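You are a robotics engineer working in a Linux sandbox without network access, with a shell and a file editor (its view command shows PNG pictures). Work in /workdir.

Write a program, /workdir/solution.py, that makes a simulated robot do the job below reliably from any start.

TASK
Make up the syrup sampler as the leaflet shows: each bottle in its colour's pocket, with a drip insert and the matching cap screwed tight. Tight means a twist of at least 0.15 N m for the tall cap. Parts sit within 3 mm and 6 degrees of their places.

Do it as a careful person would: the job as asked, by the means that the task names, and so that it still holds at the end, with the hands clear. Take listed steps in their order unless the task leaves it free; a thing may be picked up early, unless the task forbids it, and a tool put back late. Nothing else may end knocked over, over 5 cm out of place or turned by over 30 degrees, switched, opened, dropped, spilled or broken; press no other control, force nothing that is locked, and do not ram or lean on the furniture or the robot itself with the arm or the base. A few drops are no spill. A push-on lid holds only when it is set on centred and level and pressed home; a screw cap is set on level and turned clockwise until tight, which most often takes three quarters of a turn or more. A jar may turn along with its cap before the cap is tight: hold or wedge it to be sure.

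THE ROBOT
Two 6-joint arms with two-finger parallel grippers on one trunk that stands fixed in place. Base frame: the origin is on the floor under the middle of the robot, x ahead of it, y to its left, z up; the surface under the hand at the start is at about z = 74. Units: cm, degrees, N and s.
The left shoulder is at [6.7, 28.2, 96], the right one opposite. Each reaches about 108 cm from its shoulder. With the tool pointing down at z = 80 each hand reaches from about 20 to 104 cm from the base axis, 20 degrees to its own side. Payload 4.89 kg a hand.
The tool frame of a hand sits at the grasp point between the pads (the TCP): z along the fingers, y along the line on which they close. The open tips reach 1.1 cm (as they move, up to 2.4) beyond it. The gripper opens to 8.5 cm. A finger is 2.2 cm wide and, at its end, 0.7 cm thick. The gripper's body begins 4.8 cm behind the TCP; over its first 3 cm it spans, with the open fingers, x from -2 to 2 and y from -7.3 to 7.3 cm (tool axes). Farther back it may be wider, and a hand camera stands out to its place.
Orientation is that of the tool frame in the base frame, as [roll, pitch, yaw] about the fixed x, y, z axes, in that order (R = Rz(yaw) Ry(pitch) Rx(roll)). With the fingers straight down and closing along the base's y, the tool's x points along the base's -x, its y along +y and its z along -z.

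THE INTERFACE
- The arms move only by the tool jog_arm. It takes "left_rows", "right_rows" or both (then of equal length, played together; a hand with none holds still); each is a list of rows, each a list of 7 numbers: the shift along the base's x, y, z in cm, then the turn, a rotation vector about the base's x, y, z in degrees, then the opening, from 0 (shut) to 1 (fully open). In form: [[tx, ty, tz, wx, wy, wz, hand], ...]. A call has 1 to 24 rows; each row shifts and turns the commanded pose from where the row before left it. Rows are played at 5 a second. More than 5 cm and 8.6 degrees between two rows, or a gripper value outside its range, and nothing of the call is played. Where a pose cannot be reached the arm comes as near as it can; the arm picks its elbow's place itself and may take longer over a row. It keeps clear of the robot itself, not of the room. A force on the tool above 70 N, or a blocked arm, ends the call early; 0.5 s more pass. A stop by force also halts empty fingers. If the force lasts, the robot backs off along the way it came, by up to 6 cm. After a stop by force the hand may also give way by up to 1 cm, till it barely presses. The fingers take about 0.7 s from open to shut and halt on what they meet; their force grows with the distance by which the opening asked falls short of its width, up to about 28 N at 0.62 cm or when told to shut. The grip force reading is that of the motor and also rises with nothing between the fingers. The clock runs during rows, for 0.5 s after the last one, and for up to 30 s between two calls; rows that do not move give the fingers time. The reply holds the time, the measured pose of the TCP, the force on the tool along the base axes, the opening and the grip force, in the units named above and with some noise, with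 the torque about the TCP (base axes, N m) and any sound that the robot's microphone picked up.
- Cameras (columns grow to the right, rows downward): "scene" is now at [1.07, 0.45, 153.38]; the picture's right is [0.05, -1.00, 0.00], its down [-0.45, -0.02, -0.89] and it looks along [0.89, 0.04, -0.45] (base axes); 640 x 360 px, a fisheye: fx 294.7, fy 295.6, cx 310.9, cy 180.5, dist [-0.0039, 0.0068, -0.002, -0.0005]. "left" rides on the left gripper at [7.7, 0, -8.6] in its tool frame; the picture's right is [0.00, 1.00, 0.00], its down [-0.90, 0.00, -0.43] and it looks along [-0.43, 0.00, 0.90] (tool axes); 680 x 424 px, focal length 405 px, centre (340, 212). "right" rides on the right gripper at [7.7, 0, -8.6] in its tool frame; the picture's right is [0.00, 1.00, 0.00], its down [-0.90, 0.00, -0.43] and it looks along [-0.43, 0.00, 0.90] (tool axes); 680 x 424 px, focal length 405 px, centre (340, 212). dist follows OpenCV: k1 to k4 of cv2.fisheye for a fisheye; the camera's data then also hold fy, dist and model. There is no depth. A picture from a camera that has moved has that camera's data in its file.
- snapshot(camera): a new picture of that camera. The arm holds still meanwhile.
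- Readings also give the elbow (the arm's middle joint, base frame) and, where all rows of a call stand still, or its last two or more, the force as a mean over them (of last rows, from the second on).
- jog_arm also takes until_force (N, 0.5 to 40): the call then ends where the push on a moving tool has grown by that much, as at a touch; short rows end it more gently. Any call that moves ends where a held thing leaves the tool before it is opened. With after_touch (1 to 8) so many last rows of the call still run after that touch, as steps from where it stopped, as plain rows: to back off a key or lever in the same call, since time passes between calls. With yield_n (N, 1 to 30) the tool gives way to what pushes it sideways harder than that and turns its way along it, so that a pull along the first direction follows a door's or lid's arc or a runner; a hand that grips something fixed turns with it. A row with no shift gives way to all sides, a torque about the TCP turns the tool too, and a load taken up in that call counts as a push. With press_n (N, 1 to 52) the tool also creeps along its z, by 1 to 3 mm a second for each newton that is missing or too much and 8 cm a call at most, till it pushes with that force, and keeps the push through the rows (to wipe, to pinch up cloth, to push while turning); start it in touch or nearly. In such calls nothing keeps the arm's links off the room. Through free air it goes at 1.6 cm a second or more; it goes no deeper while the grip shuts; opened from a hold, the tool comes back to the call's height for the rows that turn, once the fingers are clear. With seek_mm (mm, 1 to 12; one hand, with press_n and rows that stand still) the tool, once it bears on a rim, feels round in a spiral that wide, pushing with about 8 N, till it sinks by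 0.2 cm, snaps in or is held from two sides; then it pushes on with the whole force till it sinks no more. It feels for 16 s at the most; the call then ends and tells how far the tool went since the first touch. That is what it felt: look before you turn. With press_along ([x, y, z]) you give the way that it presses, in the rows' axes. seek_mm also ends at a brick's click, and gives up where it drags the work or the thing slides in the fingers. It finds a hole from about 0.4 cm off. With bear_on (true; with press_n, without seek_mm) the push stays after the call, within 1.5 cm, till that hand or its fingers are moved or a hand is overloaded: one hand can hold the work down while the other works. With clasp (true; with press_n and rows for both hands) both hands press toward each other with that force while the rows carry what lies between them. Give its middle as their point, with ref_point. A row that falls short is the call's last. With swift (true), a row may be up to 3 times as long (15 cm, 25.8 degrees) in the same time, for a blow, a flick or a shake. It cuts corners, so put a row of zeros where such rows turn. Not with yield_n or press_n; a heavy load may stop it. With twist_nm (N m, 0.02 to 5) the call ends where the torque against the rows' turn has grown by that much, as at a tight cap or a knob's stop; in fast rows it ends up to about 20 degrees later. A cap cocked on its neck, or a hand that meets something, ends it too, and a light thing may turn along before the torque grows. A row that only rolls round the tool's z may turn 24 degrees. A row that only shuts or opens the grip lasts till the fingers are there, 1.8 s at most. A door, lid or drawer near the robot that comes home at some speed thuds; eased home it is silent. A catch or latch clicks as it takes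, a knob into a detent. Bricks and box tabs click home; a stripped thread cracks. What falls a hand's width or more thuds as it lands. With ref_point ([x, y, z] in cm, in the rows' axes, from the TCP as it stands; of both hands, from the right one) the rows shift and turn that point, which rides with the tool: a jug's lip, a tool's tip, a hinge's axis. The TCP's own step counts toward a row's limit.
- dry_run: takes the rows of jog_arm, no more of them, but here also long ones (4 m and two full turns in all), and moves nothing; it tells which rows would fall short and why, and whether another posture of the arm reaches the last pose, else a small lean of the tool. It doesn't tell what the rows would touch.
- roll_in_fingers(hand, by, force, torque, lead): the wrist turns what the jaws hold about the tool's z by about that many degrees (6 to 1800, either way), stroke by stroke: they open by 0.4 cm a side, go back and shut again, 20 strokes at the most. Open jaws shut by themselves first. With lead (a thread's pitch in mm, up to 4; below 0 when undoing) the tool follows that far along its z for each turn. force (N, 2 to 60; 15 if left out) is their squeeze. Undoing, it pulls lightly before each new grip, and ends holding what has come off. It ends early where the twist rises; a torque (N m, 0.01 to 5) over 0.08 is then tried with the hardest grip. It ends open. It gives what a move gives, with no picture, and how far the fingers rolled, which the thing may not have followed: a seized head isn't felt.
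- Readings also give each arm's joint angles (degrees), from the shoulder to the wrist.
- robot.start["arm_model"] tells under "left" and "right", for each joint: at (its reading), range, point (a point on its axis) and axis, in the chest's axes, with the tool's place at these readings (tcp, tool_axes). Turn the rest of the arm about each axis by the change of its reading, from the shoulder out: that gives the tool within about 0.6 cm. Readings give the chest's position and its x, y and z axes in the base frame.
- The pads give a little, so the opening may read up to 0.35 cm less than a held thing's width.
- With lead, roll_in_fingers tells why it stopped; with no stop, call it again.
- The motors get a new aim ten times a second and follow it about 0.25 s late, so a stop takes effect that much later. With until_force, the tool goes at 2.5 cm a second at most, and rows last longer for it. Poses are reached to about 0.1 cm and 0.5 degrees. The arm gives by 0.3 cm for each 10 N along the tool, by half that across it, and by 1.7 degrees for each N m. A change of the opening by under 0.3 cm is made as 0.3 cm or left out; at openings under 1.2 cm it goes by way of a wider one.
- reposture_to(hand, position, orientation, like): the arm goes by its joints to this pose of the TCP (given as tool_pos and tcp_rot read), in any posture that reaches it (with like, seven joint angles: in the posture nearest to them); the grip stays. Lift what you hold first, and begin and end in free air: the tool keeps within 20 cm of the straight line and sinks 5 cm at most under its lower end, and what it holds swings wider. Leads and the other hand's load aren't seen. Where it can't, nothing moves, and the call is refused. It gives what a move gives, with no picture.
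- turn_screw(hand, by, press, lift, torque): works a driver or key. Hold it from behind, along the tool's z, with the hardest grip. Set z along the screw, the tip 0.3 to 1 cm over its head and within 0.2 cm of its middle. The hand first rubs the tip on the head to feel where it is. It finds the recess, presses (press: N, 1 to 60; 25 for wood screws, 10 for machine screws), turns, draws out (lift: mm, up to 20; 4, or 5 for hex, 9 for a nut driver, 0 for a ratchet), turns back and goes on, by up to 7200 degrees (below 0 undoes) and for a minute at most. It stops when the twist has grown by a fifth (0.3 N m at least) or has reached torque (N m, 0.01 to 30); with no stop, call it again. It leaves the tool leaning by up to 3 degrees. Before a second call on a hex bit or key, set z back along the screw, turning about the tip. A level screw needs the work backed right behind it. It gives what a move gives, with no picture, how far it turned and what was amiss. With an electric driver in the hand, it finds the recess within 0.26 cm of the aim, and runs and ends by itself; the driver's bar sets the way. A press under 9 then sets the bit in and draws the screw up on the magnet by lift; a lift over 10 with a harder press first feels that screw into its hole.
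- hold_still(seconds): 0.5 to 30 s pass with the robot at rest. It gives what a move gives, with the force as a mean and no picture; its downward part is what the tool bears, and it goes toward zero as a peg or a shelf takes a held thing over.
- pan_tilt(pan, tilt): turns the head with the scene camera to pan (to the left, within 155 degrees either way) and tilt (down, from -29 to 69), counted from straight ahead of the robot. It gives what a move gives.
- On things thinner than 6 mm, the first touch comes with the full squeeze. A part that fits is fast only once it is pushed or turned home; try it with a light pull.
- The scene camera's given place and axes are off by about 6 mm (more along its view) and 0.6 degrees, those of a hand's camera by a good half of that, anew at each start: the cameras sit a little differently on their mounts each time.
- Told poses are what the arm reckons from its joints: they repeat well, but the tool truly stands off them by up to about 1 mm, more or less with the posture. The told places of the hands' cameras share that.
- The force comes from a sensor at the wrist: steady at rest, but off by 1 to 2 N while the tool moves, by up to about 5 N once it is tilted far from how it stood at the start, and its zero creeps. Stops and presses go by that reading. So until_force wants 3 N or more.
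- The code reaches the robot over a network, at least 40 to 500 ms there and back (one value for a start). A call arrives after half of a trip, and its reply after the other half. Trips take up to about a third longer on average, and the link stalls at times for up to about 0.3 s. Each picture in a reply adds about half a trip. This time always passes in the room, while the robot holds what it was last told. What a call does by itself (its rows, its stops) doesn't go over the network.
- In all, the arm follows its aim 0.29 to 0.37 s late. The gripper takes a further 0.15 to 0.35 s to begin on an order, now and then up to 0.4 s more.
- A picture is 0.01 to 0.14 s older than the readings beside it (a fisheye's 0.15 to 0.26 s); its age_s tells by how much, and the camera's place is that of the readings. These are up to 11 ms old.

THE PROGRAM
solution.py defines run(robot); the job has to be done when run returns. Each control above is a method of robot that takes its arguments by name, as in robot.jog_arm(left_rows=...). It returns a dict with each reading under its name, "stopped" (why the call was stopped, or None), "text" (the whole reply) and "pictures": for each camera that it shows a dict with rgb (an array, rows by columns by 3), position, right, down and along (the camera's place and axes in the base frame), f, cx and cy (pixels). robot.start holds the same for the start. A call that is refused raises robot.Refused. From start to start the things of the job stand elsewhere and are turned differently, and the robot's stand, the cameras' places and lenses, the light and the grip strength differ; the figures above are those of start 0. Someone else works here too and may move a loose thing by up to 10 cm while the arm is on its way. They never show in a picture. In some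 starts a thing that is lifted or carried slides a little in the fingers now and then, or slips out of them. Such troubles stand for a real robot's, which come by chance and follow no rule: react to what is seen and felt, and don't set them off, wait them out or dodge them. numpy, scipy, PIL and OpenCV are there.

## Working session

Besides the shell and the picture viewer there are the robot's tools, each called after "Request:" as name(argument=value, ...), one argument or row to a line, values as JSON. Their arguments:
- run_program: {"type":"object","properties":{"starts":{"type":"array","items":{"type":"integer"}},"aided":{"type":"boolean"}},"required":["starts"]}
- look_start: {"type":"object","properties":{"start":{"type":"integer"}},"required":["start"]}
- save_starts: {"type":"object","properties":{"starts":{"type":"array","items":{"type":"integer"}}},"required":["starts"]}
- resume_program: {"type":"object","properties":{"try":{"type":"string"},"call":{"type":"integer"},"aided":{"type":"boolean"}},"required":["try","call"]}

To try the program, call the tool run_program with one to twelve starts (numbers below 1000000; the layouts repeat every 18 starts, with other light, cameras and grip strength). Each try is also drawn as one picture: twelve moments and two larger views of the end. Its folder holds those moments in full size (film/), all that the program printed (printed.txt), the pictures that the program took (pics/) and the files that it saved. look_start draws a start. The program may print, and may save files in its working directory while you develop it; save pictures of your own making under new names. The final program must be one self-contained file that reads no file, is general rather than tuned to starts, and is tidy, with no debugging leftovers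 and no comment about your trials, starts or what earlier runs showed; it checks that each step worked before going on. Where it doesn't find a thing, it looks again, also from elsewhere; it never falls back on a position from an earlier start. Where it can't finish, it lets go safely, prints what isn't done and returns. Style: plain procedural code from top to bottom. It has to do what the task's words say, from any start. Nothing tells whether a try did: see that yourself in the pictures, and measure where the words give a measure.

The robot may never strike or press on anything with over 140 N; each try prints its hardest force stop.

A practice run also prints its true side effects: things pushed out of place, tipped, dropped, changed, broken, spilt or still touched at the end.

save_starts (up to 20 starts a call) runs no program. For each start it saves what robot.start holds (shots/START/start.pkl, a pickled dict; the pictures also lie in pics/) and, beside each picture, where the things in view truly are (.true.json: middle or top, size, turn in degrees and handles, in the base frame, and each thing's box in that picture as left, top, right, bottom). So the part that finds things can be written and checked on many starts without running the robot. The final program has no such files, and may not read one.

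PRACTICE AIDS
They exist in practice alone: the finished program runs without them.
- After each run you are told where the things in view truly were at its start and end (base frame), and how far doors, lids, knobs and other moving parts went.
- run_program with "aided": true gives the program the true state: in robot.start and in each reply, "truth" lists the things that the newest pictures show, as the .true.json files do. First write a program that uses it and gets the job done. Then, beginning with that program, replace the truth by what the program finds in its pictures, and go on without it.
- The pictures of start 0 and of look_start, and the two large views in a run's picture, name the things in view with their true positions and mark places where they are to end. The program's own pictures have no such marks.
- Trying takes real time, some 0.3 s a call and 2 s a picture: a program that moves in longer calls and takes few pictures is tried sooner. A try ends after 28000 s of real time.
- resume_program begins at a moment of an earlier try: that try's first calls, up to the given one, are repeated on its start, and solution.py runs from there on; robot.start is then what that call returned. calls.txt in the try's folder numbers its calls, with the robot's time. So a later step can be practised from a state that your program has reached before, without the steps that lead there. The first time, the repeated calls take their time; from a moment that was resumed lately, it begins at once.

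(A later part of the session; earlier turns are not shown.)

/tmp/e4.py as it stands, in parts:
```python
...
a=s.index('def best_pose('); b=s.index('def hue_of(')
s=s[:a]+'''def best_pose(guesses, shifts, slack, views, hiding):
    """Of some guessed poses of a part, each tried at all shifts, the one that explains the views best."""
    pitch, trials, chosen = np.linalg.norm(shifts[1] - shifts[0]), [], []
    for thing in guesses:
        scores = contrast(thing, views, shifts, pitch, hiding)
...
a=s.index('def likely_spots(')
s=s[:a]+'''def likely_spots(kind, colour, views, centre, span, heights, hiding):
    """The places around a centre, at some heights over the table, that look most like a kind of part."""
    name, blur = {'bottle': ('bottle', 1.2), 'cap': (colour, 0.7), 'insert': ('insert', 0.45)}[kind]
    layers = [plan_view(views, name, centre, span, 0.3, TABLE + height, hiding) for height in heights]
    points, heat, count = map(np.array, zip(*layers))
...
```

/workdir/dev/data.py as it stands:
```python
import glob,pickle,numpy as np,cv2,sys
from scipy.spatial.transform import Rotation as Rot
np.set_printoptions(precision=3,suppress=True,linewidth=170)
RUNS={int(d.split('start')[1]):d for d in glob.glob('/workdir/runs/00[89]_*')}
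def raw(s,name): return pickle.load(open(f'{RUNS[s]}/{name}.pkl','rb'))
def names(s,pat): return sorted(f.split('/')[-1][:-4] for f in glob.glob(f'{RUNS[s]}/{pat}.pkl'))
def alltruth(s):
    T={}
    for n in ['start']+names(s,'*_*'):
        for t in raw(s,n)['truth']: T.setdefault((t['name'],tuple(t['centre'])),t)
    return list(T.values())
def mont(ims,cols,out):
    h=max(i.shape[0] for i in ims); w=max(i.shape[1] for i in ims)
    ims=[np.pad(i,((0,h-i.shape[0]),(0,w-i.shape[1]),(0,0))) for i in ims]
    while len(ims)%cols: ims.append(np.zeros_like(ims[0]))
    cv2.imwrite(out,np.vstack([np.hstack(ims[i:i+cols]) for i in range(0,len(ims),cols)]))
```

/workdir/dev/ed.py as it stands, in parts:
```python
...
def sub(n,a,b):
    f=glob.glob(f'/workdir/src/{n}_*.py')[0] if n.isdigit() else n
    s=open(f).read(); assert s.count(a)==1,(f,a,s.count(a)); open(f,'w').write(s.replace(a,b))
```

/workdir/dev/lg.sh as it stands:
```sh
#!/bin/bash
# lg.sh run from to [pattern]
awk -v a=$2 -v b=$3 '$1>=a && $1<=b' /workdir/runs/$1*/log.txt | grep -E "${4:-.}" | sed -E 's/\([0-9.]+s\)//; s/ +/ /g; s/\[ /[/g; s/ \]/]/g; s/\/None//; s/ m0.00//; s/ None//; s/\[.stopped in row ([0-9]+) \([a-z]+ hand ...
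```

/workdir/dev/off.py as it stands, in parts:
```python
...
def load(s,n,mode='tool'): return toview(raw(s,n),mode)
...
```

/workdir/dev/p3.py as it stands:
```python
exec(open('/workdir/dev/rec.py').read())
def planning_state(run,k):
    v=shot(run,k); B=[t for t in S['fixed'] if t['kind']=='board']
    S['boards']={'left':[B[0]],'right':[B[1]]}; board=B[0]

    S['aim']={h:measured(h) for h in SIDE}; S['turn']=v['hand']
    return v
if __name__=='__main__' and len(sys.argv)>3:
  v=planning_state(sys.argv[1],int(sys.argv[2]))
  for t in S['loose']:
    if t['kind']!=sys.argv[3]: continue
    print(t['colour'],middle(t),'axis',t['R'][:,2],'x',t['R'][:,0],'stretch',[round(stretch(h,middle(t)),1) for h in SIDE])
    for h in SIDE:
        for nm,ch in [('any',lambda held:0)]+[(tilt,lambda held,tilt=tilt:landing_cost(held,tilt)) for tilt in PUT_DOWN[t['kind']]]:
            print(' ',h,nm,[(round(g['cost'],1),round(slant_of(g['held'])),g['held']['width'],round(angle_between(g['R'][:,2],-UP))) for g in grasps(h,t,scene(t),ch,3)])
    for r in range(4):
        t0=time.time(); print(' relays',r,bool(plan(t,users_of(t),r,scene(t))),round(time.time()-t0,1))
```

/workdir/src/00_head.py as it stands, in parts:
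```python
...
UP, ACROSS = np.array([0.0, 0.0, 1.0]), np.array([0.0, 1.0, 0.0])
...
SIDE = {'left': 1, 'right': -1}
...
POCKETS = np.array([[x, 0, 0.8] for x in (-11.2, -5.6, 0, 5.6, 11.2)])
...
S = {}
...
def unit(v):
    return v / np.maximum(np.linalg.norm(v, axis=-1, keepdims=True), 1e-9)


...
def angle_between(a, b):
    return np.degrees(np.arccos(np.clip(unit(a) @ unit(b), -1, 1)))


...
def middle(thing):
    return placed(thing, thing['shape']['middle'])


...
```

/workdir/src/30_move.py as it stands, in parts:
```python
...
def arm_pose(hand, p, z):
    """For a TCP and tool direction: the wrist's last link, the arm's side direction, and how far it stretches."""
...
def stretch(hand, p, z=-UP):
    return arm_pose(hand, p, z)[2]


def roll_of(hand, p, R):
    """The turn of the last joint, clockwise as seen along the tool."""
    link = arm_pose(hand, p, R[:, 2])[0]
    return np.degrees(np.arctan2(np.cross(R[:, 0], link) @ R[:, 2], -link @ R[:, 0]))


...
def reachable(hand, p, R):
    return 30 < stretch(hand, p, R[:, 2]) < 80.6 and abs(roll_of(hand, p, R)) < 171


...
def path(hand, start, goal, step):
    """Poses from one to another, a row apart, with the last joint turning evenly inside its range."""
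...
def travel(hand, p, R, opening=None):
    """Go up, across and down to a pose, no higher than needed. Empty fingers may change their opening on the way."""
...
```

```bash
cd /workdir && cat dev/off.py | head -30 && cat > /tmp/q.py <<'E'
import sys; sys.path.insert(0,'dev')
from off import *
import pickle,re
d=pickle.load(open('runs/021_start206/probe.pkl','rb'))+pickle.load(open('runs/021_start200/probe.pkl','rb'))
A=[]
for hand,poses,text in d:
    p,R=poses[-1]; z=R[:,2]
    link,across,st=arm_pose(hand,p,z)
    w=p-24.2*z
    A.append((SIDE[hand]*z@across,st,link[2],SIDE[hand]*w[1],w[0],w[2],'every' in text))
    if 'every' not in text:
        print(hand,p.round(1),z.round(2),'wrist',w.round(1),'z.across*S %.2f st %.1f'%(SIDE[hand]*z@across,st),'link',link.round(2),text[:230])
A=np.array(A)
print(np.round(A[A[:,0]>0.75],2))
p=np.array([59,-26,82.]);z=unit(np.array([0.43,-0.75,-0.5])); link,across,st=arm_pose('right',p,z); print(p-24.2*z,link,across,st)
E
python3 /tmp/q.py; W=260 dev/lg.sh 020_start206 0 100000 'meet the' | head -8
```

```text
import sys,glob,time; sys.path.insert(0,'/workdir/dev')
from data import *
for f in sorted(glob.glob('/workdir/src/*.py')): exec(compile(open(f).read(),f,'exec'),globals())
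def reset():
    S.clear(); S.update(white={},blur={h:12 for h in SIDE},mount={h:(CAMERA_AT.copy(),CAMERA_AXES.copy()) for h in SIDE})
def toview(r,mode='tool'):
    h=list(r['pictures'])[0]; q=r['pictures'][h]
    p=np.array(r[h+'_tool_pos'],float); R=Rot.from_euler('xyz',r[h+'_tcp_rot'],degrees=True).as_matrix()
    if mode=='cam':
        M=Rot.from_matrix(np.array([q['right'],q['down'],q['along']]).T).as_matrix(); R=M@CAMERA_AXES.T; p=q['position']-R@CAMERA_AT
    v=make_view(h,q,p,R,r[h+'_opening']); v['truth']=r.get('truth'); v['opening']=r[h+'_opening']; return v
def load(s,n,mode='tool'): return toview(raw(s,n),mode)
def kind_of(t):
    return next((w for w in ('spares','board','bottle','cap','insert','caddy','leaflet') if w in t['name']),None)
def true_thing(t):
    k=kind_of(t); R=turn(UP,t['yaw']+(90 if k=='board' else 0))
    return make_thing(k,[*t['centre'][:2],t['foot_top_z'][0]],R)
def draw(view,things,sc=1,box=None,others=(),fingers=False,gamma=.8):
    im=(255*np.clip(view['rgb'][...,::-1]/255,0,1)**gamma).astype(np.uint8); o=np.zeros(2)
    if box is not None:
        c,hw=box; o=np.round(np.array(c)-hw).astype(int); im=cv2.warpAffine(im,np.array([[1,0,-o[0]],[0,1,-o[1]]],float),(2*hw[0],2*hw[1]))
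    im=cv2.resize(im,None,fx=sc,fy=sc,interpolation=cv2.INTER_CUBIC)
    P=lambda u:tuple((((u-o+.5)*sc-.5)*16).astype(int).tolist())
    for t in things:
        at,px,n,sg,ln=outline(t,view,others)
        for u,m,g,l in zip(px,n,sg,ln):
            d=m[::-1]*[1,-1]*l*.3
            cv2.line(im,P(u-d),P(u+d),{1:(0,255,0),0:(0,255,255),-1:(255,0,255)}[int(g)],1,cv2.LINE_AA,4)
    if fingers:
        for so in finger_solids(view['opening']):
left [ 45.3 -20.5  82.1] [ 0.83  0.32 -0.45] wrist [ 25.1 -28.4  92.8] z.across*S 0.89 st 62.0 link [ 0.43 -0.89  0.16] left hand would fall short: row 6, 7, 8, 9, 10, 11, 12, 13, 14, 15, 16, 17, 18, 19, 20, 21, 22, 23 (row 6: the arm would meet the other arm; short by 4.1 cm and 11.0 degrees; no clear posture reaches the last pose from here; it do
right [43.5 13.1 78.2] [ 0.88  0.05 -0.48] wrist [22.3 11.9 89.7] z.across*S 0.73 st 49.6 link [0.36 0.6  0.71] right hand would fall short: row 6, 7, 8, 9, 10, 11, 12, 13, 14, 15, 16, 17, 18, 19, 20, 21, 22, 23 (row 6: the arm would meet the robot's body; short by 2.2 cm and 9.0 degrees; no clear posture reaches the last pose from here; it
left [61.  -6.  95.7] [ 0.63  0.63 -0.45] wrist [ 45.9 -21.3 106.7] z.across*S 0.89 st 64.7 link [ 0.67 -0.73 -0.09] left hand would fall short: row 11, 12, 13, 14, 15, 16, 17, 18, 19, 20, 21, 22, 23 (row 11: the arm would meet the robot's body; short by 0.0 cm and 5.0 degrees; another posture of the arm reaches the last pose)
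right [ 72.7 -15.8  81. ] [ 0.45 -0.77 -0.45] wrist [61.9  2.9 91.9] z.across*S 0.89 st 60.6 link [0.88 0.47 0.07] right hand would fall short: row 8, 9, 10, 11, 12, 13, 14, 15, 16, 17, 18, 19, 20, 21, 22, 23 (row 8: the arm would meet the robot's body; short by 0.0 cm and 8.0 degrees; another posture of the arm reaches the last pose)
right [43.3 19.  81.9] [ 0.86 -0.22 -0.46] wrist [22.5 24.4 93.2] z.across*S 0.87 st 58.0 link [0.4  0.85 0.34] right hand would fall short: row 6, 7, 8, 9, 10, 11, 12, 13, 14, 15, 16, 17, 18, 19, 20, 21, 22, 23 (row 6: the arm would meet the other arm; short by 3.7 cm and 16.0 degrees; no clear posture reaches the last pose from here; it d
[[  0.79  80.32   0.06  44.61  97.22  99.23   1.  ]
 [  0.89  61.98   0.16 -28.37  25.09  92.84   0.  ]
 [  0.84  63.62  -0.29  -6.41  60.03 108.52   1.  ]
 [  0.8   79.89   0.34 -28.78  61.55 106.53   1.  ]
 [  0.79  53.86   0.14  -7.39  48.12 102.62   1.  ]
 [  0.8   54.03   0.38 -12.55  40.7  101.3    1.  ]
 [  0.82  50.27   0.37  19.67  61.94 108.88   1.  ]
 [  0.79  58.37  -0.1   28.48  72.54 109.23   1.  ]
 [  0.8   40.15  -0.18  23.91  53.77 101.61   1.  ]
 [  0.78  43.39   0.39   8.86  48.73 104.2    1.  ]
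 [  0.82  60.15  -0.33 -23.95  31.58  96.87   1.  ]
 [  0.77  60.65  -0.15 -18.53  44.44  97.91   1.  ]
 [  0.84  73.43   0.02 -32.14  44.82 107.22   1.  ]
 [  0.8   51.18   0.4    9.82  57.76 109.47   1.  ]
 [  0.81  73.84  -0.48 -24.02  57.07  96.89   1.  ]
 [  0.78  61.26  -0.01  -7.41  58.99  93.23   1.  ]
 [  0.81  69.35  -0.47 -26.11  43.34 106.55   1.  ]
 [  0.79  45.24   0.2    0.6   43.01 108.15   1.  ]
 [  0.8   78.23  -0.67 -22.54  60.69 107.44   1.  ]
 [  0.84  52.25   0.36   8.12  59.09  97.99   1.  ]
 [  0.8   61.28   0.63  36.12  76.07 103.38   1.  ]
 [  0.77  56.54  -0.48  37.97  71.33 103.13   1.  ]
 [  0.8   45.72   0.3   15.13  55.83 103.9    1.  ]
 [  0.86  58.79   0.11   2.27  63.65  96.25   1.  ]
 [  0.76  44.44  -0.29  -0.18  33.43 114.59   1.  ]
 [  0.77  67.9    0.54  -6.71  65.71 109.03   1.  ]
 [  0.77  73.87  -0.55   6.81  81.48  90.47   1.  ]
 [  0.76  64.86   0.6   -9.92  57.84 111.74   1.  ]
 [  0.79  31.05   0.35  18.99  41.81  98.85   1.  ]
 [  0.84  54.26  -0.17 -14.83  32.92 111.08   1.  ]
 [  0.86  60.39   0.47  -1.2   60.9  109.42   1.  ]
 [  0.75  61.53  -0.15 -11.04  51.74 112.39   1.  ]
 [  0.81  68.91  -0.08  22.17  81.79 110.43   1.  ]
 [  0.76  67.71   0.56 -16.53  56.23  99.     1.  ]
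 [  0.82  67.69  -0.03 -18.82  55.8  101.31   1.  ]
 [  0.87  65.9    0.23 -12.98  59.19  91.94   1.  ]
 [  0.88  68.37   0.29  -7.47  67.7  100.08   1.  ]
 [  0.79  75.74   0.36  -1.36  78.89 113.74   1.  ]
 [  0.76  48.07  -0.25  -5.72  40.25 100.71   1.  ]
 [  0.8   61.07  -0.65  13.61  69.91  91.1    1.  ]
 [  0.84  68.36   0.11 -11.66  64.28 102.61   1.  ]
 [  0.76  65.03  -0.6  -23.71  38.84 100.17   1.  ]
 [  0.78  75.9    0.2   19.68  89.75 101.25   1.  ]
 [  0.76  57.27   0.21 -19.69  31.67 111.5    1.  ]
 [  0.87  45.98  -0.09  34.15  62.97  96.26   1.  ]
 [  0.83  69.99   0.09   5.6   77.88 105.23   1.  ]
 [  0.77  41.48  -0.53  32.27  55.82  99.85   1.  ]
 [  0.87  39.85  -0.14  37.87  57.2   98.2    1.  ]
 [  0.82  37.76   0.39  24.37  51.43  96.75   1.  ]
 [  0.83  52.19   0.56  23.96  65.19 104.3    1.  ]
 [  0.83  44.35   0.54   9.84  49.86 102.98   1.  ]
 [  0.8   50.56   0.64  27.28  63.92 103.3    1.  ]
 [  0.84  42.84  -0.04  -5.74  31.52  89.87   1.  ]
 [  0.86  64.14   0.07 -27.45  30.45 111.45   1.  ]
 [  0.78  56.98   0.58 -21.78  23.3  108.76   1.  ]
 [  0.89  64.69  -0.09 -21.29  45.86 106.69   0.  ]
 [  0.82  65.15  -0.42  -4.48  63.4  106.04   1.  ]
 [  0.75  69.3   -0.43  15.86  79.79 104.76   1.  ]
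 [  0.8   60.15   0.38  -4.72  58.36 107.73   1.  ]
 [  0.78  75.26   0.16  -0.77  80.74 100.92   1.  ]
 [  0.77  75.34  -0.49  10.95  83.91 104.8    1.  ]
 [  0.83  46.69   0.16  -0.58  44.77 104.78   1.  ]
 [  0.82  71.72  -0.14  11.78  82.85  98.91   1.  ]
 [  0.77  46.57   0.18  10.82  54.84  96.01   1.  ]
 [  0.83  79.03  -0.49 -29.05  58.93  95.86   1.  ]
 [  0.78  55.82  -0.35  41.09  69.77 110.04   1.  ]
 [  0.84  55.87   0.34  31.69  71.8   97.62   1.  ]
 [  0.78  54.94  -0.4   -8.02  44.7  107.61   1.  ]
 [  0.76  76.62  -0.14   1.11  81.78 109.45   1.  ]
 [  0.79  69.92  -0.06 -34.27  33.24  93.45   1.  ]
 [  0.89  60.64   0.07  -2.88  61.9   91.93   0.  ]
 [  0.75  63.65   0.18  19.54  76.97  92.02   1.  ]
 [  0.83  53.75  -0.09   3.09  55.19 111.16   1.  ]
 [  0.77  39.74   0.27   9.51  45.01 104.31   1.  ]
 [  0.81  47.8    0.65  40.73  62.99 100.9    1.  ]
 [  0.77  67.66   0.2  -24.2   47.01 107.99   1.  ]
 [  0.79  54.57  -0.57  -0.47  51.72 104.36   1.  ]
 [  0.79  35.42   0.23  11.58  41.95  97.94   1.  ]
 [  0.8   43.4    0.53  39.68  58.99 108.11   1.  ]
 [  0.8   33.66   0.01   5.49  32.98  91.73   1.  ]
 [  0.85  60.11   0.27 -25.43  27.94  95.11   1.  ]
 [  0.88  74.46  -0.08 -24.56  59.08 102.48   1.  ]
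 [  0.87  58.01   0.34 -24.39  22.55  93.16   0.  ]
 [  0.81  64.46  -0.01 -27.58  34.12 104.82   1.  ]
 [  0.81  70.03   0.64   0.1   72.46  96.     1.  ]
 [  0.78  77.12   0.35 -17.73  69.52 106.51   1.  ]
 [  0.75  75.95  -0.09 -32.52  49.74 104.24   1.  ]
 [  0.76  73.87  -0.26   3.52  81.21  97.49   1.  ]
 [  0.88  38.62  -0.09  -0.1   33.56  92.72   1.  ]
 [  0.78  54.21  -0.22 -15.18  33.52 108.15   1.  ]
 [  0.79  57.53  -0.66 -18.22  33.92  88.36   1.  ]
 [  0.86  56.46   0.09  23.81  71.22  94.5    1.  ]
 [  0.8   60.66  -0.23  40.95  77.21 101.1    1.  ]
 [  0.76  50.37  -0.49  -6.96  41.59  93.36   1.  ]
 [  0.82  40.05  -0.21  40.73  56.93 101.18   1.  ]
 [  0.87  64.28  -0.3  -20.59  47.13  96.94   1.  ]]
[48.58  -7.826 94.116] [0.898 0.41  0.157] [-0.415  0.91   0.   ] 43.19102420056369
 407 p111 928.8 . {} [59.14, -26.29, 82.3] roll -94.7 F [2.5, 1.3, 0.9] T [-0.01, 0.23, -0.27] o 2.55 ["right hand out of reach, approached as far as the arm can: row 23 (row 23: the arm would meet the robot's body; short by 0.1 cm and 7.0 degrees)"]
 422 p116 968.8 . {} [59.08, -26.36, 82.36] roll -98.5 F [2.2, 1.4, 0.8] T [-0.02, 0.23, -0.25] o 2.55 ["right hand out of reach, approached as far as the arm can: row 13 (row 13: the arm would meet the robot's body; short by 0.1 cm and 5.0 degrees)"]
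 439 p121 1008.2 . {} [59.15, -26.39, 82.35] roll -99.1 F [2.5, 1.6, 1.1] T [0.0, 0.24, -0.3] o 2.48 ["right hand out of reach, approached as far as the arm can: row 13 (row 13: the arm would meet the robot's body; short by 0.1 cm and 5.0 degrees)"]
 455 p126 1047.0 . {} [59.14, -26.43, 82.32] roll -98.8 F [2.5, 1.5, 0.9] T [-0.02, 0.24, -0.27] o 2.52 ["right hand out of reach, approached as far as the arm can: row 13 (row 13: the arm would meet the robot's body; short by 0.1 cm and 5.0 degrees)"]
 471 p131 1085.7 . {} [59.17, -26.36, 82.34] roll -98.8 F [2.4, 1.7, 1.6] T [0.02, 0.29, -0.29] o 2.59 ["right hand out of reach, approached as far as the arm can: row 13 (row 13: the arm would meet the robot's body; short by 0.1 cm and 5.0 degrees)"]
 487 p136 1124.7 . {} [59.17, -26.25, 82.31] roll -98.0 F [2.8, 1.7, 0.4] T [-0.09, 0.24, -0.31] o 2.48 ["right hand out of reach, approached as far as the arm can: row 13 (row 13: the arm would meet the robot's body; short by 0.1 cm and 5.0 degrees)"]
 503 p141 1163.4 . {} [59.11, -26.3, 82.31] roll -99.0 F [2.8, 1.8, 1.0] T [0.0, 0.27, -0.33] o 2.55 ["right hand out of reach, approached as far as the arm can: row 13 (row 13: the arm would meet the robot's body; short by 0.1 cm and 5.0 degrees)"]
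 518 p146 1201.9 . {} [59.09, -26.36, 82.3] roll -98.5 F [2.2, 1.4, 0.5] T [-0.07, 0.2, -0.25] o 2.52 ["right hand out of reach, approached as far as the arm can: row 13 (row 13: the arm would meet the robot's body; short by 0.1 cm and 5.0 degrees)"]
```

```bash
cd /workdir && cat src/40_look.py && cat dev/ed.py
```

```text
# ---------------------------------------------------------------- looking

def snap(hand):
    picture = S['robot'].snapshot(camera=hand)['pictures'][hand]
    return make_view(hand, picture, *measured(hand), float(reading(hand, 'opening')))


def look_from(hand, x, y, lean):
    """A wide view from high up, with the tool leaning forward."""
    p, z = np.array([x, y, TABLE + 40]), turn(ACROSS, -lean) @ -UP
    travel(hand, p, axes_along(z, ACROSS), 8.5)
    return snap(hand)


def look_around(hand, centre, height, rolls=(-110, 0, 110)):
    """Views of a place from several sides, with the open hand about so high above it."""
    if roll_of(hand, *S['aim'][hand]) > np.mean(rolls):
        rolls = rolls[::-1]
    level = np.cross(unit((centre - arm_base(hand)) * [1, 1, 0]), UP)
    for extra, lean in sorted(grid([0, 3, 6, 10, 15], range(0, 50, 6), [0])[:, :2].tolist(), key=lambda e: 2 * e[0] + e[1]):
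        z = turn(level, lean) @ -UP
        p = centre - z * (height + extra)
        poses = [(p + max(0, 0.3 * height - 5) * R[:, 0], R) for R in (tool_axes(hand, p, z, roll) for roll in rolls)]
        if all(reachable(hand, *pose) and clearance(hand, *pose, 8.5, scene()) > 1.2 for pose in poses):
            break
    else:
        raise Setback('there is no room to look at the place')
    views = []
    for pose in poses:
        travel(hand, *pose, 8.5)
        views.append(snap(hand))
    return views


def shift_caddy(caddy):
    """Take a new pose for the caddy, and carry what sits in it along."""
    old = S['caddy']
    for thing in S['seated'].values():
        spin = caddy['R'] @ old['R'].T
        thing.update(p=caddy['p'] + spin @ (thing['p'] - old['p']), R=spin @ thing['R'])
    S['caddy'] = caddy


def track_caddy(views, others=()):
    """Refit the caddy where it is believed to be. False if it isn't there."""
    caddy = dict(S['caddy'])
    hiding = standing(S['caddy']) + list(others)
    fit([caddy], views, [0.5, 0.5, 1e-3, 1e-3, 1e-3, 2], hiding)
    if support(caddy, views, hiding) < 0.6:
        return False
    shift_caddy(caddy)
    return True


def seek_caddy(hand):
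    """Find the caddy anew from high up, from more places if need be."""
    for x, y, lean in ((50, 8, 12), (48, 8 + 15 * SIDE[hand], 5), (60, 8, 15), (48, 8 - 12 * SIDE[hand], 5)):
        view = look_from(hand, x, y, lean)
        caddy = find_flat('caddy', [view], np.array([72, 8, TABLE]), 30)
        if caddy and support(caddy, [view]) > (0.4 if S['seated'] else 0.55):
            if S['seated'] and caddy['R'][:, 0] @ S['caddy']['R'][:, 0] < 0:
                caddy['R'] = caddy['R'] * [-1, -1, 1]
            shift_caddy(caddy)
            return view
    raise Setback('the caddy is not to be seen')


def calibrate(hand):
    """Find the caddy, and from views all round it how the camera really sits on this hand."""
    for _ in range(4):
        views = [seek_caddy(hand)]
        if not S['leaflet']:
            views.append(look_from(hand, 54, 8, 28))
            S['leaflet'] = find_leaflet(views, np.array([105, 5, TABLE]))
            S['fixed'] += [S['leaflet']] if S['leaflet'] else []
        overhead = look_around(hand, placed(S['caddy'], 3.4 * UP), 16)
        near = look_around(hand, placed(S['caddy'], 3.4 * UP), 8, (-90, 90))
        caddy, mount = dict(S['caddy']), S['mount'][hand]
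        fit([caddy], views + overhead, SLIDING, reaches=(1.2, 1.2, 1.2, 0.8, 0.5, 0.3, 0.3, 0.15), with_mount=True)
        fit([caddy], views + overhead + near, SLIDING, reaches=(0.3, 0.15, 0.15, 0.08, 0.08), with_mount=True)
        if min(support(caddy, [view]) for view in overhead + near) > 0.65:
            S['blur'][hand] = 3
            shift_caddy(caddy)
            if S['leaflet']:
                fit([S['leaflet']], views + overhead, [1, 1, 1e-3, 1e-3, 1e-3, 2], [caddy], reaches=(1, 0.5, 0.3))
            return overhead
        S['mount'][hand] = mount
    raise Setback('the views of the caddy do not agree')


def read_pockets(views):
    """Tell from the patches beside the pockets which way round the empty caddy stands, and each pocket's colour."""
    patch, trials = grid(np.linspace(-1.4, 1.4, 8), [-2.7, -2.5], [3.42]), []
    for caddy in (S['caddy'], dict(S['caddy'], R=S['caddy']['R'] * [-1, -1, 1])):
        hues = [hue_of(placed(caddy, patch + [x, 0, 0]), UP, views, []) for x in POCKETS[:, 0]]
        misses = np.array([[45 if hue is None else abs(wrap(hue - HUES[colour])) for colour in HUES] for hue in hues])
        pockets, colours = linear_sum_assignment(misses)
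        trials.append((misses[pockets, colours].sum(), caddy, [list(HUES)[i] for i in colours]))
    miss, caddy, colours = min(trials, key=lambda trial: trial[0])
    if miss > 80:
        raise Setback('the colours of the pockets are not to be made out')
    S.update(caddy=caddy, colours=colours)


def refresh_parts(views, centre, span):
    """Bring the loose parts around a centre up to date with new views. Gives those that the views show."""
    steady, hiding = scene(*S['loose']), standing(*S['loose'])
    found, unseen = find_parts(views, centre, span, steady), []
    for old in S['loose']:
        others = hiding + [thing for thing in S['loose'] + found if distance(thing, middle(old)) > 0.3]
        shown = sum(in_sight(view, placed(old, old['shape']['corners'][::4]), others).mean() for view in views)
        if shown < 0.5 * len(views) or np.abs(middle(old) - centre)[:2].max() > span:
            unseen.append(old)
        else:
            again = dict(old)
            fit([again], views, [0.3, 0.3, 0.1, 3, 3, 5], others)
            again['merit'] = merit(again, views, others) - 0.05
            if again['merit'] > LEAST_MERIT[old['kind']]:
                found.append(again)
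    S['loose'] = []
    for thing in found:
        settle(thing, steady)
    for thing in sorted(found, key=lambda thing: -thing['merit']) + unseen:
        alike = [other for other in S['loose'] if other['kind'] == thing['kind']]
        if all(distance(other, middle(thing)) > 0.3 for other in S['loose']) and len(alike) < 6 and not (
                thing['kind'] == 'cap' and any(other['colour'] == thing['colour'] for other in alike)):
            S['loose'].append(thing)
    return [thing for thing in S['loose'] if any(thing is seen for seen in found)]


def survey_board(hand):
    """Find this hand's board, what stands on it, and the parts around it."""
    for x, y in ((48, 32), (52, 42), (44, 20)):
        view = look_from(hand, x, y * SIDE[hand], 3)
        board = find_flat('board', [view], np.array([72, 32 * SIDE[hand], TABLE]), 24)
        if board:
            break
    else:
        raise Setback('a board is not to be seen')
    views = [view] + look_around(hand, board['p'], 31)
    board = find_flat('board', views, board['p'], 12) or board
    S['boards'][hand] = [board] + find_rings(board, views[1:], [])
    S['fixed'] += S['boards'][hand] + (find_cups(views, board['p'] + [30, 0, 0]) if hand == 'left' else [])
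    refresh_parts(views, board['p'], 30)


def catch_caddy(views):
    """Fit the caddy from guesses beside where it is believed to be, then along its length, and take the best fit."""
    beside, lengthwise = grid([0], np.arange(-2.1, 2.2, 0.7), range(-6, 7, 3)), grid(np.arange(-12, 12.1, 0.4), [0], [0])
    for guesses, reach in ((beside, 0.5), (lengthwise, 0.3)):
        believed, trials = S['caddy'], []
        for along, aside, spin in guesses:
            caddy = dict(believed, p=placed(believed, [along, aside, 0]), R=turn(UP, spin) @ believed['R'])
            shift_caddy(dict(caddy))
            fit([caddy], views, SLIDING, standing(S['caddy']), reaches=(reach, reach, 0.3, 0.15))
            shift_caddy(caddy)
            load = [support(thing, views, standing()) for thing in S['seated'].values()]
            trials.append((support(caddy, views, standing()) + sum(load) / (len(load) + 1), caddy))
        shift_caddy(max(trials, key=lambda trial: trial[0])[1])


def check_caddy(hand):
    """Make sure from above where the caddy is."""
    for attempt in range(3):
        if attempt or not S['caddy']:
            seek_caddy(hand)
        views = look_around(hand, placed(S['caddy'], 3.4 * UP), 20, (-90, 90))
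        catch_caddy(views)
        if track_caddy(views):
            if not S['seated']:
                read_pockets(views)
            return views
    raise Setback('the caddy is not where it seemed to be')


def in_world(held, p, R):
    """A held part where it is with the tool at this pose."""
    return dict(held, p=p + R @ held['p'], R=R @ held['R'])


def slid(part, view, shift, tilt):
    """A held part after a shift along the tool's axes and a tilt between the pads."""
    spin, pivot = turn(view['R'][:, 1], tilt), view['p'] + 1.8 * view['R'][:, 2]
    return dict(part, p=pivot + spin @ (part['p'] - pivot) + view['R'] @ shift, R=spin @ part['R'])


def scan_insert(gripped, view):
    """Of all the ways an insert may have slid in the fingers, the one whose edges show best."""
    shifts, trials = grid(np.arange(-0.9, 0.91, 0.03), [0], np.arange(-0.36, 0.9, 0.12)), []
    unmasked = dict(view, free=np.ones_like(view['free']))
    for tilt in range(-50, 51, 2):
        at, _, normals, signs, lengths = outline(slid(gripped, view, np.zeros(3), tilt), unmasked)
        pixels = project(view, at + (shifts @ view['R'].T)[:, None])
        inner, outer = (sample(view['rgb'], pixels + k * normals) for k in (-1, 1))
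        slope = np.linalg.norm(outer - inner, axis=2) / ((inner + outer).mean(2) / 2 + 60)
        slope *= (signs >= 0) | ((outer - inner).sum(2) > 0)
        scores = ((np.sqrt(ramp(slope, 0.02, 0.25)) - 0.35) * sample(view['free'], pixels)) @ (lengths * (1 + 2 * (signs < 0)))
        scores -= 3 * np.hypot(1, np.linalg.norm(shifts / [0.2, 1, 0.05], axis=1)) + abs(tilt) / 8
        trials.append((scores.max(), shifts[scores.argmax()], tilt))
    return slid(gripped, view, *max(trials, key=lambda trial: trial[0])[1:])


def check_held(hand, view):
    """Measure how the part sits in the fingers. False if the view doesn't make that out."""
    held, trials = S['held'][hand], []
    if held['kind'] == 'insert':
        view = dict(view, maps=dict(insert=view['maps']['ring']))
        gripped = dict(held, shape=SHAPES['insert close up'], **held['gripped'])
        part = scan_insert(in_world(gripped, view['p'], view['R']), view)
        fit([part], [view], [0.05, 0.05, 0.01, 0.5, 2, 0.5], axes=view['R'], reaches=(0.05, 0.05))
        trials.append((support(part, [view]), part))
    else:
        starts = grid([0, -0.5, 0.5], 0.55 * np.arange(-5, 7), [0, -12, 12, -28, 28])
        for dx, dz, tilt in starts[np.argsort(np.abs(starts) @ [1, 0.4, 0.04])]:
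            part = slid(in_world(held, view['p'], view['R']), view, [dx, 0, dz], tilt)
            fit([part], [view], [0.3, 0.05, 0.15, 0.5, 4, 0.5], axes=view['R'], reaches=(0.3, 0.3, 0.15, 0.15, 0.08))
            trials.append((support(part, [view]), part))
            if trials[-1][0] > (0.6 if len(trials) == 1 else 0.75):
                break
    score, part = max(trials, key=lambda trial: trial[0] + 0.03 * (trial is trials[0]))
    if score < 0.38:
        return False
    if held['kind'] == 'cap' and right_way_round(part, [view], []) < -0.08:
        part.update(p=placed(part, 3.1 * UP), R=part['R'] * [1, -1, -1])
    if held['kind'] == 'bottle':
        held['colour'] = label_colour(part, [view], []) or held['colour']
    held.update(p=(part['p'] - view['p']) @ view['R'], R=view['R'].T @ part['R'])
    return True


import glob
def sub(n,a,b):
    f=glob.glob(f'/workdir/src/{n}_*.py')[0] if n.isdigit() else n
    s=open(f).read(); assert s.count(a)==1,(f,a,s.count(a)); open(f,'w').write(s.replace(a,b))
```

```bash
cd /workdir && ls runs/019_start206 && cat runs/019_start206/printed.txt && grep -n -i -E "stop|force" runs/019_start206/calls.txt | head -20; wc -l runs/019_start206/calls.txt; head -5 runs/019_start206/calls.txt | cut -c1-300
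```

```text
calls.txt
film
film.png
pics
printed.txt
solution.py
Setback: the part slipped out of the fingers
Setback: the part slipped out of the fingers
Setback: the fingers didn't close on the insert
Setback: the part in the fingers is not to be made out
Setback: the insert is not seated
882 runs/019_start206/calls.txt
1 3.7 s jog_arm
2 5.3 s jog_arm
3 8.0 s jog_arm
4 8.2 s snapshot
5 10.3 s jog_arm
```

```bash
cd /workdir && cat > /tmp/e.py <<'E'
import sys; sys.path.insert(0,'dev')
from ed import sub
sub('30','''def reachable(hand, p, R):
    return 30 < stretch(hand, p, R[:, 2]) < 80.6 and abs(roll_of(hand, p, R)) < 171
''','''def reachable(hand, p, R):
    """Whether the arm gets to a pose without folding its wrist against itself or the trunk, and never fell short of it."""
    z = R[:, 2]
    _, across, length = arm_pose(hand, p, z)
    return (30 < length < 80.6 and abs(roll_of(hand, p, R)) < 171 and SIDE[hand] * across @ z < 0.85 and p[0] - 24.2 * z[0] > 26
            and not any(np.hypot(*(p - at)[:2]) < 6 and z @ along > 0.97 for at, along in S['barred'][hand]))
''')
sub('30','''        stopped = S['reply']['stopped'] or astray and 'the arm fell short of its pose'
''','''        if astray and not S['reply']['stopped'] and angle_between(R[:, 2], -UP) > 25:
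            S['barred'][hand].append((p, R[:, 2]))
        stopped = S['reply']['stopped'] or astray and 'the arm fell short of its pose'
''')
sub('60','''    hand, p, R = grasp['hand'], grasp['p'], grasp['R']
    travel(hand, p + headroom''','''    hand, p, R = grasp['hand'], grasp['p'], grasp['R']
    S['failed'].append((middle(part), R))
    travel(hand, p + headroom''')
sub('60','''    S['failed'].append((middle(part), R))
    if creep''','''    if creep''')
sub('50','''            if reachable(hand, p, R) and reachable(hand, p + 4 * UP, R):
                repeats = sum(abs(R[:, 1] @ old[:, 1]) > 0.9 and R[:, 2] @ old[:, 2] > 0.98 for old in failed)
''','''            repeats = sum(abs(R[:, 1] @ old[:, 1]) > 0.9 and R[:, 2] @ old[:, 2] > 0.98 for old in failed)
            if repeats < 4 and reachable(hand, p, R) and reachable(hand, p + 4 * UP, R):
''')
sub('70','''    S.update(twists=[[] for _ in POCKETS], failed=[], pending=None, setbacks=0, searches=0, caddy_moves=0)
''','''    S.update(twists=[[] for _ in POCKETS], pending=None, failed=[], barred={hand: [] for hand in SIDE})
    S.update(setbacks=0, searches=0, caddy_moves=0)
''')
E
python3 /tmp/e.py; grep -l "failed=" dev/*.py; sed -i "s/S.clear(); S.update(white={},/S.clear(); S.update(barred={h:[] for h in SIDE},white={},/" dev/off.py; cat dev/g1.py; python3 dev/lint.py
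ls runs/019_start206/pics | head -5; ls runs/019_start206/pics | wc -l; awk '{print $4}' runs/019_start206/calls.txt | sort | uniq -c; grep -n hold_still runs/019_start206/calls.txt | tr '\n' ';'
```

```text
dev/p1.py
dev/rec.py
exec(open('/workdir/dev/p3.py').read().split("if __name__")[0])
# graspability of parts dropped at random places
rng=np.random.default_rng(int(sys.argv[2])); t00=time.time(); n=bad=0
RUNS=[d.split('/')[-1] for d in sorted(glob.glob('/workdir/runs/016*'))]
for run in rng.permutation(RUNS):
  for kind,seated in (('bottle',2),('insert',7),('cap',12)):
    if kind not in sys.argv[1]: continue
    k=next(k for k in shots(run) if len(state(run,k)['seated'])==seated and not any(state(run,k)['held'].values()) and 'inspect' in stack(run,k))
    planning_state(run,k); old=next(t for t in S['loose'] if t['kind']==kind); S['loose']=[t for t in S['loose'] if t is not old]
    board=S['boards']['left' if kind=='bottle' else 'right'][0]
    for rep in range(7):
        while 1:
            spot=np.r_[(board['p']+rng.uniform(0,1)*(S['caddy']['p']-board['p']))[:2]+rng.normal(0,9,2),74]
            tilt,roll,_=RESTS[kind][rng.choice([0,1,1,1] if kind=='bottle' else [0,1,1,2])]
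            out=(np.abs((spot-board['p'])@board['R'])[:2]-[16,11]).max()
            t=rested(kind,spot,74.8 if out<0 else 74,rng.uniform(0,360),tilt,roll,old['colour']); pts=placed(t,t['shape']['at'])+.02*UP
            if on_table(spot,4) and all(distance(o,pts).min()>0 for o in scene()): break
        S['loose'].append(t); t0=time.time(); n+=1
        if not grasp_to_fit(t):
            near=sorted((round(float(distance(o,pts).min()),1),o['kind']) for o in scene(t) if o['kind']!='board')[:2]
            dc=distance(S['caddy'],middle(t)); loose=[o for o in S['loose'] if o is not t and distance(o,middle(t))<9]
            hind=[o['kind'] for o in loose if any(plan(t,users_of(t),r,scene(t,o)) for r in range(3)) and grasp_to_move(o)]
            how='drag' if dc<5 else 'hinder' if hind else 'move' if grasp_to_move(t) else 'NONE'; bad+=how=='NONE'
            print(run[4:],kind,middle(t),'tilt',tilt,'axis',t['R'][:2,2],'edge %.1f'%out,near,how,flush=True)
        S['loose'].pop()
    if time.time()-t00>float(sys.argv[3]): print(n,bad); sys.exit()
  records.cache_clear()
print(n,bad)
unused ['run', 'run'] longest 170
run undefined {'pickle'}
000_left.json
000_left.png
000_right.json
000_right.png
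000_scene.json
444
     17 hold_still
    646 jog_arm
    219 snapshot
69:69 186.2 s hold_still;102:102 263.1 s hold_still;135:135 343.6 s hold_still;196:196 479.3 s hold_still;227:227 551.5 s hold_still;258:258 621.6 s hold_still;291:291 701.9 s hold_still;375:375 880.8 s hold_still;392:392 913.8 s hold_still;451:451 1039.6 s hold_still;482:482 1110.9 s hold_still;524:524 1217.5 s hold_still;573:573 1318.0 s hold_still;718:718 1642.6 s hold_still;767:767 1770.8 s hold_still;812:812 1883.2 s hold_still;832:832 1918.8 s hold_still;
```

```bash
cd /workdir && ls runs/019_start206/pics | sed -n 5,12p; cat runs/019_start206/pics/010_*.json; python3 - <<'E'
import glob,json,numpy as np
calls=[l.split() for l in open('/workdir/runs/019_start206/calls.txt')]
snaps=[c for c in calls if c[3]=='snapshot']
fs=[f for f in sorted(glob.glob('/workdir/runs/019_start206/pics/*.json')) if '/000_' not in f]
for c,f in zip(snaps,fs):
    j=json.load(open(f))
    if 300<int(c[0])<600:
        M=np.array([j['right'],j['down'],j['along']]).T
        R=M@np.array([[0, 1, 0], [-0.9028, 0, -0.43], [-0.43, 0, 0.9028]])
        p=np.array(j['position'])-R@[7.7,0,-8.65]
        print(c[0],c[1],f.split('/')[-1][:-5],p.round(1),R[:,2].round(2))
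E
```

```text
000_scene.json
000_scene.png
005_left.json
005_left.png
008_left.json
008_left.png
012_left.json
012_left.png
302 727.0 348_right [ 56.4 -32.5  82.6] [ 0.01  0.   -1.  ]
305 732.2 352_right [ 56.4 -32.5  82.5] [ 0. -0. -1.]
308 737.5 355_right [ 56.5 -32.4  81.2] [-0.  0. -1.]
312 744.2 359_right [ 56.6 -32.4  81. ] [ 0.  0. -1.]
315 751.7 362_right [71.1  4.  90.7] [-0.02  0.03 -1.  ]
319 760.0 366_right [71.1  4.  90.8] [-0.02  0.03 -1.  ]
325 772.3 373_right [71.   4.1 92. ] [-0.  0. -1.]
328 778.7 376_right [71.   4.1 91.9] [ 0.  0. -1.]
331 786.5 379_right [ 62.1 -21.1  82.6] [ 0. -0. -1.]
334 791.7 382_right [ 62.  -21.1  82.6] [ 0. -0. -1.]
337 796.4 385_right [ 62.1 -21.1  81. ] [ 0.  0. -1.]
341 803.0 389_right [ 62.1 -21.1  81.1] [ 0.  0. -1.]
344 810.2 392_right [65.5  3.9 90.7] [-0.02  0.03 -1.  ]
348 818.5 397_right [65.4  3.9 90.7] [-0.02  0.03 -1.  ]
354 831.0 403_right [65.4  4.  91.9] [ 0.  0. -1.]
357 837.5 406_right [65.4  4.  92. ] [ 0.  0. -1.]
360 847.4 409_right [ 85.  -37.5  81.4] [ 0.  0. -1.]
363 852.6 412_right [ 85.  -37.5  81.5] [-0.  0. -1.]
366 859.8 416_right [ 85.  -37.8  79.6] [-0.01  0.03 -1.  ]
370 866.8 420_right [ 85.  -37.8  79.4] [-0.01  0.04 -1.  ]
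373 875.6 423_right [ 66.5 -29.1  79.5] [-0.38  0.68 -0.63]
380 889.0 430_right [ 66.  -28.   82.5] [ 0.01 -0.   -1.  ]
383 894.3 433_right [ 66.  -28.   82.4] [ 0.  0. -1.]
386 903.3 436_right [ 65.1 -26.5  80.2] [ 0.35 -0.57 -0.74]
390 909.9 441_right [ 65.  -26.5  80.2] [ 0.35 -0.57 -0.74]
396 919.5 447_right [54.2  3.9 91.9] [-0. -0. -1.]
399 926.0 450_right [54.3  3.9 92. ] [ 0. -0. -1.]
402 931.8 453_right [ 65.4 -25.   96. ] [-0.  0. -1.]
405 937.2 456_right [ 63.4 -26.5  96. ] [-0.  0. -1.]
408 942.6 459_right [ 65.5 -27.9  96.1] [ 0.  0. -1.]
411 955.0 463_right [ 62.9 -25.6  83.1] [-0.  0. -1.]
414 960.2 466_right [ 63.  -25.6  83.1] [-0. -0. -1.]
417 965.2 469_right [ 63.  -25.6  81.1] [-0. -0. -1.]
424 979.3 476_right [ 63.5 -24.   96. ] [ 0. -0. -1.]
427 984.7 479_right [ 61.4 -25.7  96.1] [-0. -0. -1.]
429 989.3 481_right [ 63.7 -27.1  96.1] [-0.  0. -1.]
432 1002.1 484_right [ 62.9 -25.5  82.6] [ 0.  0. -1.]
434 1006.1 487_right [ 62.9 -25.6  82.6] [ 0. -0. -1.]
437 1011.5 490_right [ 62.5 -25.5  81.5] [ 0.13 -0.   -0.99]
441 1018.1 494_right [ 62.5 -25.6  81.4] [ 0.15 -0.01 -0.99]
443 1021.4 496_right [ 62.5 -25.7  85.4] [ 0.14  0.   -0.99]
445 1024.5 498_right [ 62.5 -25.6  89.5] [ 0.14 -0.   -0.99]
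447 1027.4 500_right [ 62.5 -25.7  93.4] [ 0.14 -0.   -0.99]
456 1049.3 509_right [ 63.  -24.1  96.1] [ 0. -0. -1.]
458 1053.9 511_right [ 60.9 -25.6  96.1] [ 0.  0. -1.]
460 1058.5 513_right [ 63.1 -27.   96. ] [ 0.01  0.   -1.  ]
463 1071.5 517_right [ 65.9 -27.8  83. ] [-0.01  0.   -1.  ]
466 1076.7 520_right [ 65.8 -27.8  83.1] [ 0. -0. -1.]
469 1082.0 523_right [ 65.9 -27.9  81.5] [-0. -0. -1.]
473 1088.7 527_right [ 65.8 -27.8  81.5] [-0.    0.01 -1.  ]
476 1096.0 530_right [54.4  3.5 90.9] [-0.06  0.24 -0.97]
480 1104.3 534_right [54.4  3.4 91. ] [-0.06  0.23 -0.97]
489 1132.8 544_right [54.2  3.9 91.9] [-0.  0. -1.]
492 1139.2 547_right [54.2  3.8 92. ] [-0.  0. -1.]
496 1144.2 551_right [65.   5.  97.5] [-0. -0. -1.]
499 1151.3 554_right [65.9  3.2 97.4] [-0. -0. -1.]
501 1159.9 556_right [55.4  2.8 96. ] [ 0. -0. -1.]
503 1164.5 558_right [52.9  3.  96.1] [ 0. -0. -1.]
505 1169.2 560_right [53.9  5.4 96.1] [ 0. -0. -1.]
508 1182.3 563_right [ 61.1 -36.3  81.5] [-0.  0. -1.]
511 1187.6 567_right [ 61.1 -36.3  81.5] [-0. -0. -1.]
514 1195.0 570_right [ 61.1 -36.7  79.6] [ 0.    0.02 -1.  ]
518 1201.6 574_right [ 61.2 -36.7  79.4] [ 0.    0.02 -1.  ]
522 1212.2 578_right [ 61.1 -28.6  79.5] [-0.64  0.37 -0.67]
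529 1226.5 585_right [ 59.9 -27.9  82.4] [-0.  0. -1.]
531 1230.5 587_right [ 60.  -28.1  82.4] [ 0.  0. -1.]
534 1235.4 590_right [ 58.3 -27.   80.2] [ 0.59 -0.34 -0.73]
538 1241.8 594_right [ 58.3 -27.1  80.3] [ 0.59 -0.33 -0.73]
542 1251.4 599_right [54.3  3.2 90.9] [-0.08  0.32 -0.94]
546 1259.6 603_right [54.3  3.1 90.8] [-0.09  0.32 -0.94]
552 1275.1 609_right [54.2  3.9 92. ] [ 0.  0. -1.]
555 1281.6 612_right [54.2  3.8 92. ] [ 0. -0. -1.]
558 1290.1 615_right [52.3 -5.6 81.4] [ 0.08  0.07 -0.99]
561 1295.3 618_right [52.2 -5.6 81.4] [ 0.08  0.07 -0.99]
564 1300.4 621_right [52.6 -5.4 79.6] [ 0.02  0.02 -1.  ]
568 1307.0 625_right [52.5 -5.3 79.5] [ 0.03  0.03 -1.  ]
571 1312.7 628_right [59.2 -6.1 78.7] [-0.72  0.   -0.69]
578 1325.3 636_right [58.  -5.9 81.7] [-0.  0. -1.]
581 1330.6 639_right [57.9 -5.9 81.5] [-0.  0. -1.]
584 1336.6 642_right [56.1 -6.1 79.5] [ 0.68  0.02 -0.73]
588 1343.3 646_right [56.1 -6.1 79.5] [ 0.68  0.02 -0.73]
591 1351.1 649_right [60.   3.4 91. ] [-0.09  0.31 -0.95]
595 1359.3 653_right [60.   3.3 91. ] [-0.08  0.32 -0.94]cat: 'runs/019_start206/pics/010_*.json': No such file or directory
```

View /workdir/runs/019_start206/film.png

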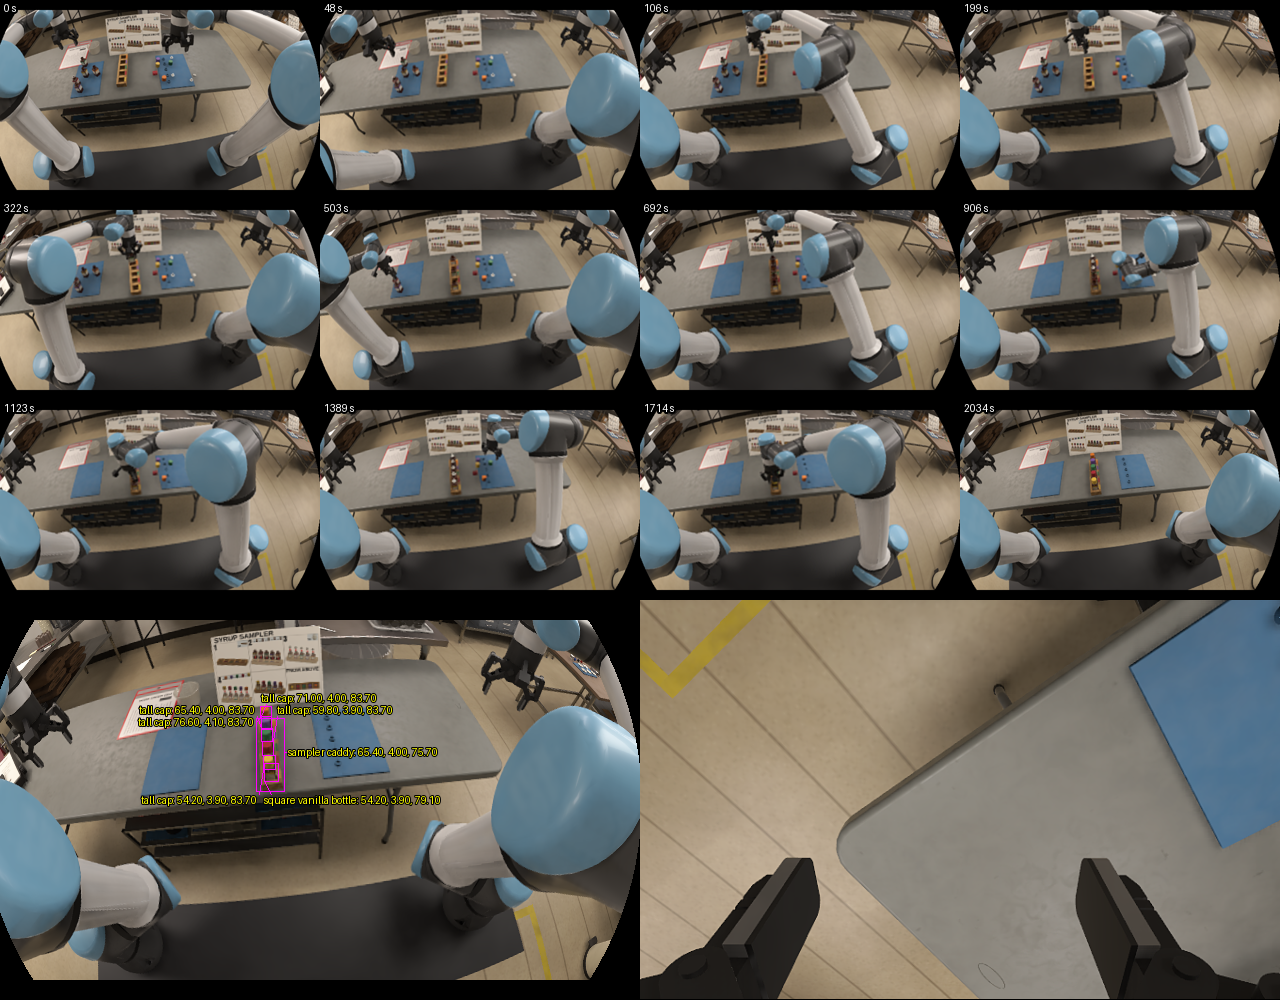

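```bash
cd /workdir && sed -n '370,396p;417,424p;437,456p;476,490p' runs/019_start206/calls.txt | tr '\n' ';'; cat > /tmp/m.py <<'E'
import cv2,numpy as np,sys
ims=[cv2.resize(cv2.imread(f'/workdir/runs/019_start206/pics/{n}_right.png'),None,fx=.6,fy=.6) for n in sys.argv[1:]]
cv2.imwrite('/workdir/tmp/a.png',np.vstack([np.hstack(ims[i:i+3]) for i in range(0,len(ims),3)]))
E
python3 /tmp/m.py 469 490 494 500 509 523 527 534 544
```

```text
370 866.8 s snapshot;371 873.6 s jog_arm;372 875.4 s jog_arm;373 875.6 s snapshot;374 879.6 s jog_arm;375 880.8 s hold_still;376 882.4 s jog_arm;377 884.0 s jog_arm;378 885.6 s jog_arm;379 888.8 s jog_arm;380 889.0 s snapshot;381 892.8 s jog_arm;382 894.0 s jog_arm;383 894.3 s snapshot;384 901.2 s jog_arm;385 903.0 s jog_arm;386 903.3 s snapshot;387 906.1 s jog_arm;388 907.9 s jog_arm;389 909.7 s jog_arm;390 909.9 s snapshot;391 912.5 s jog_arm;392 913.8 s hold_still;393 915.4 s jog_arm;394 918.0 s jog_arm;395 919.3 s jog_arm;396 919.5 s snapshot;417 965.2 s snapshot;418 967.9 s jog_arm;419 969.8 s jog_arm;420 971.4 s jog_arm;421 973.0 s jog_arm;422 975.4 s jog_arm;423 979.0 s jog_arm;424 979.3 s snapshot;437 1011.5 s snapshot;438 1014.3 s jog_arm;439 1016.1 s jog_arm;440 1017.9 s jog_arm;441 1018.1 s snapshot;442 1021.1 s jog_arm;443 1021.4 s snapshot;444 1024.3 s jog_arm;445 1024.5 s snapshot;446 1027.2 s jog_arm;447 1027.4 s snapshot;448 1029.6 s jog_arm;449 1033.0 s jog_arm;450 1038.4 s jog_arm;451 1039.6 s hold_still;452 1041.2 s jog_arm;453 1042.8 s jog_arm;454 1045.4 s jog_arm;455 1049.0 s jog_arm;456 1049.3 s snapshot;476 1096.0 s snapshot;477 1101.6 s jog_arm;478 1102.8 s jog_arm;479 1104.0 s jog_arm;480 1104.3 s snapshot;481 1109.7 s jog_arm;482 1110.9 s hold_still;483 1122.1 s jog_arm;484 1123.3 s jog_arm;485 1124.9 s jog_arm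;486 1126.5 s jog_arm;487 1128.0 s jog_arm;488 1132.6 s jog_arm;489 1132.8 s snapshot;490 1134.2 s jog_arm;
```

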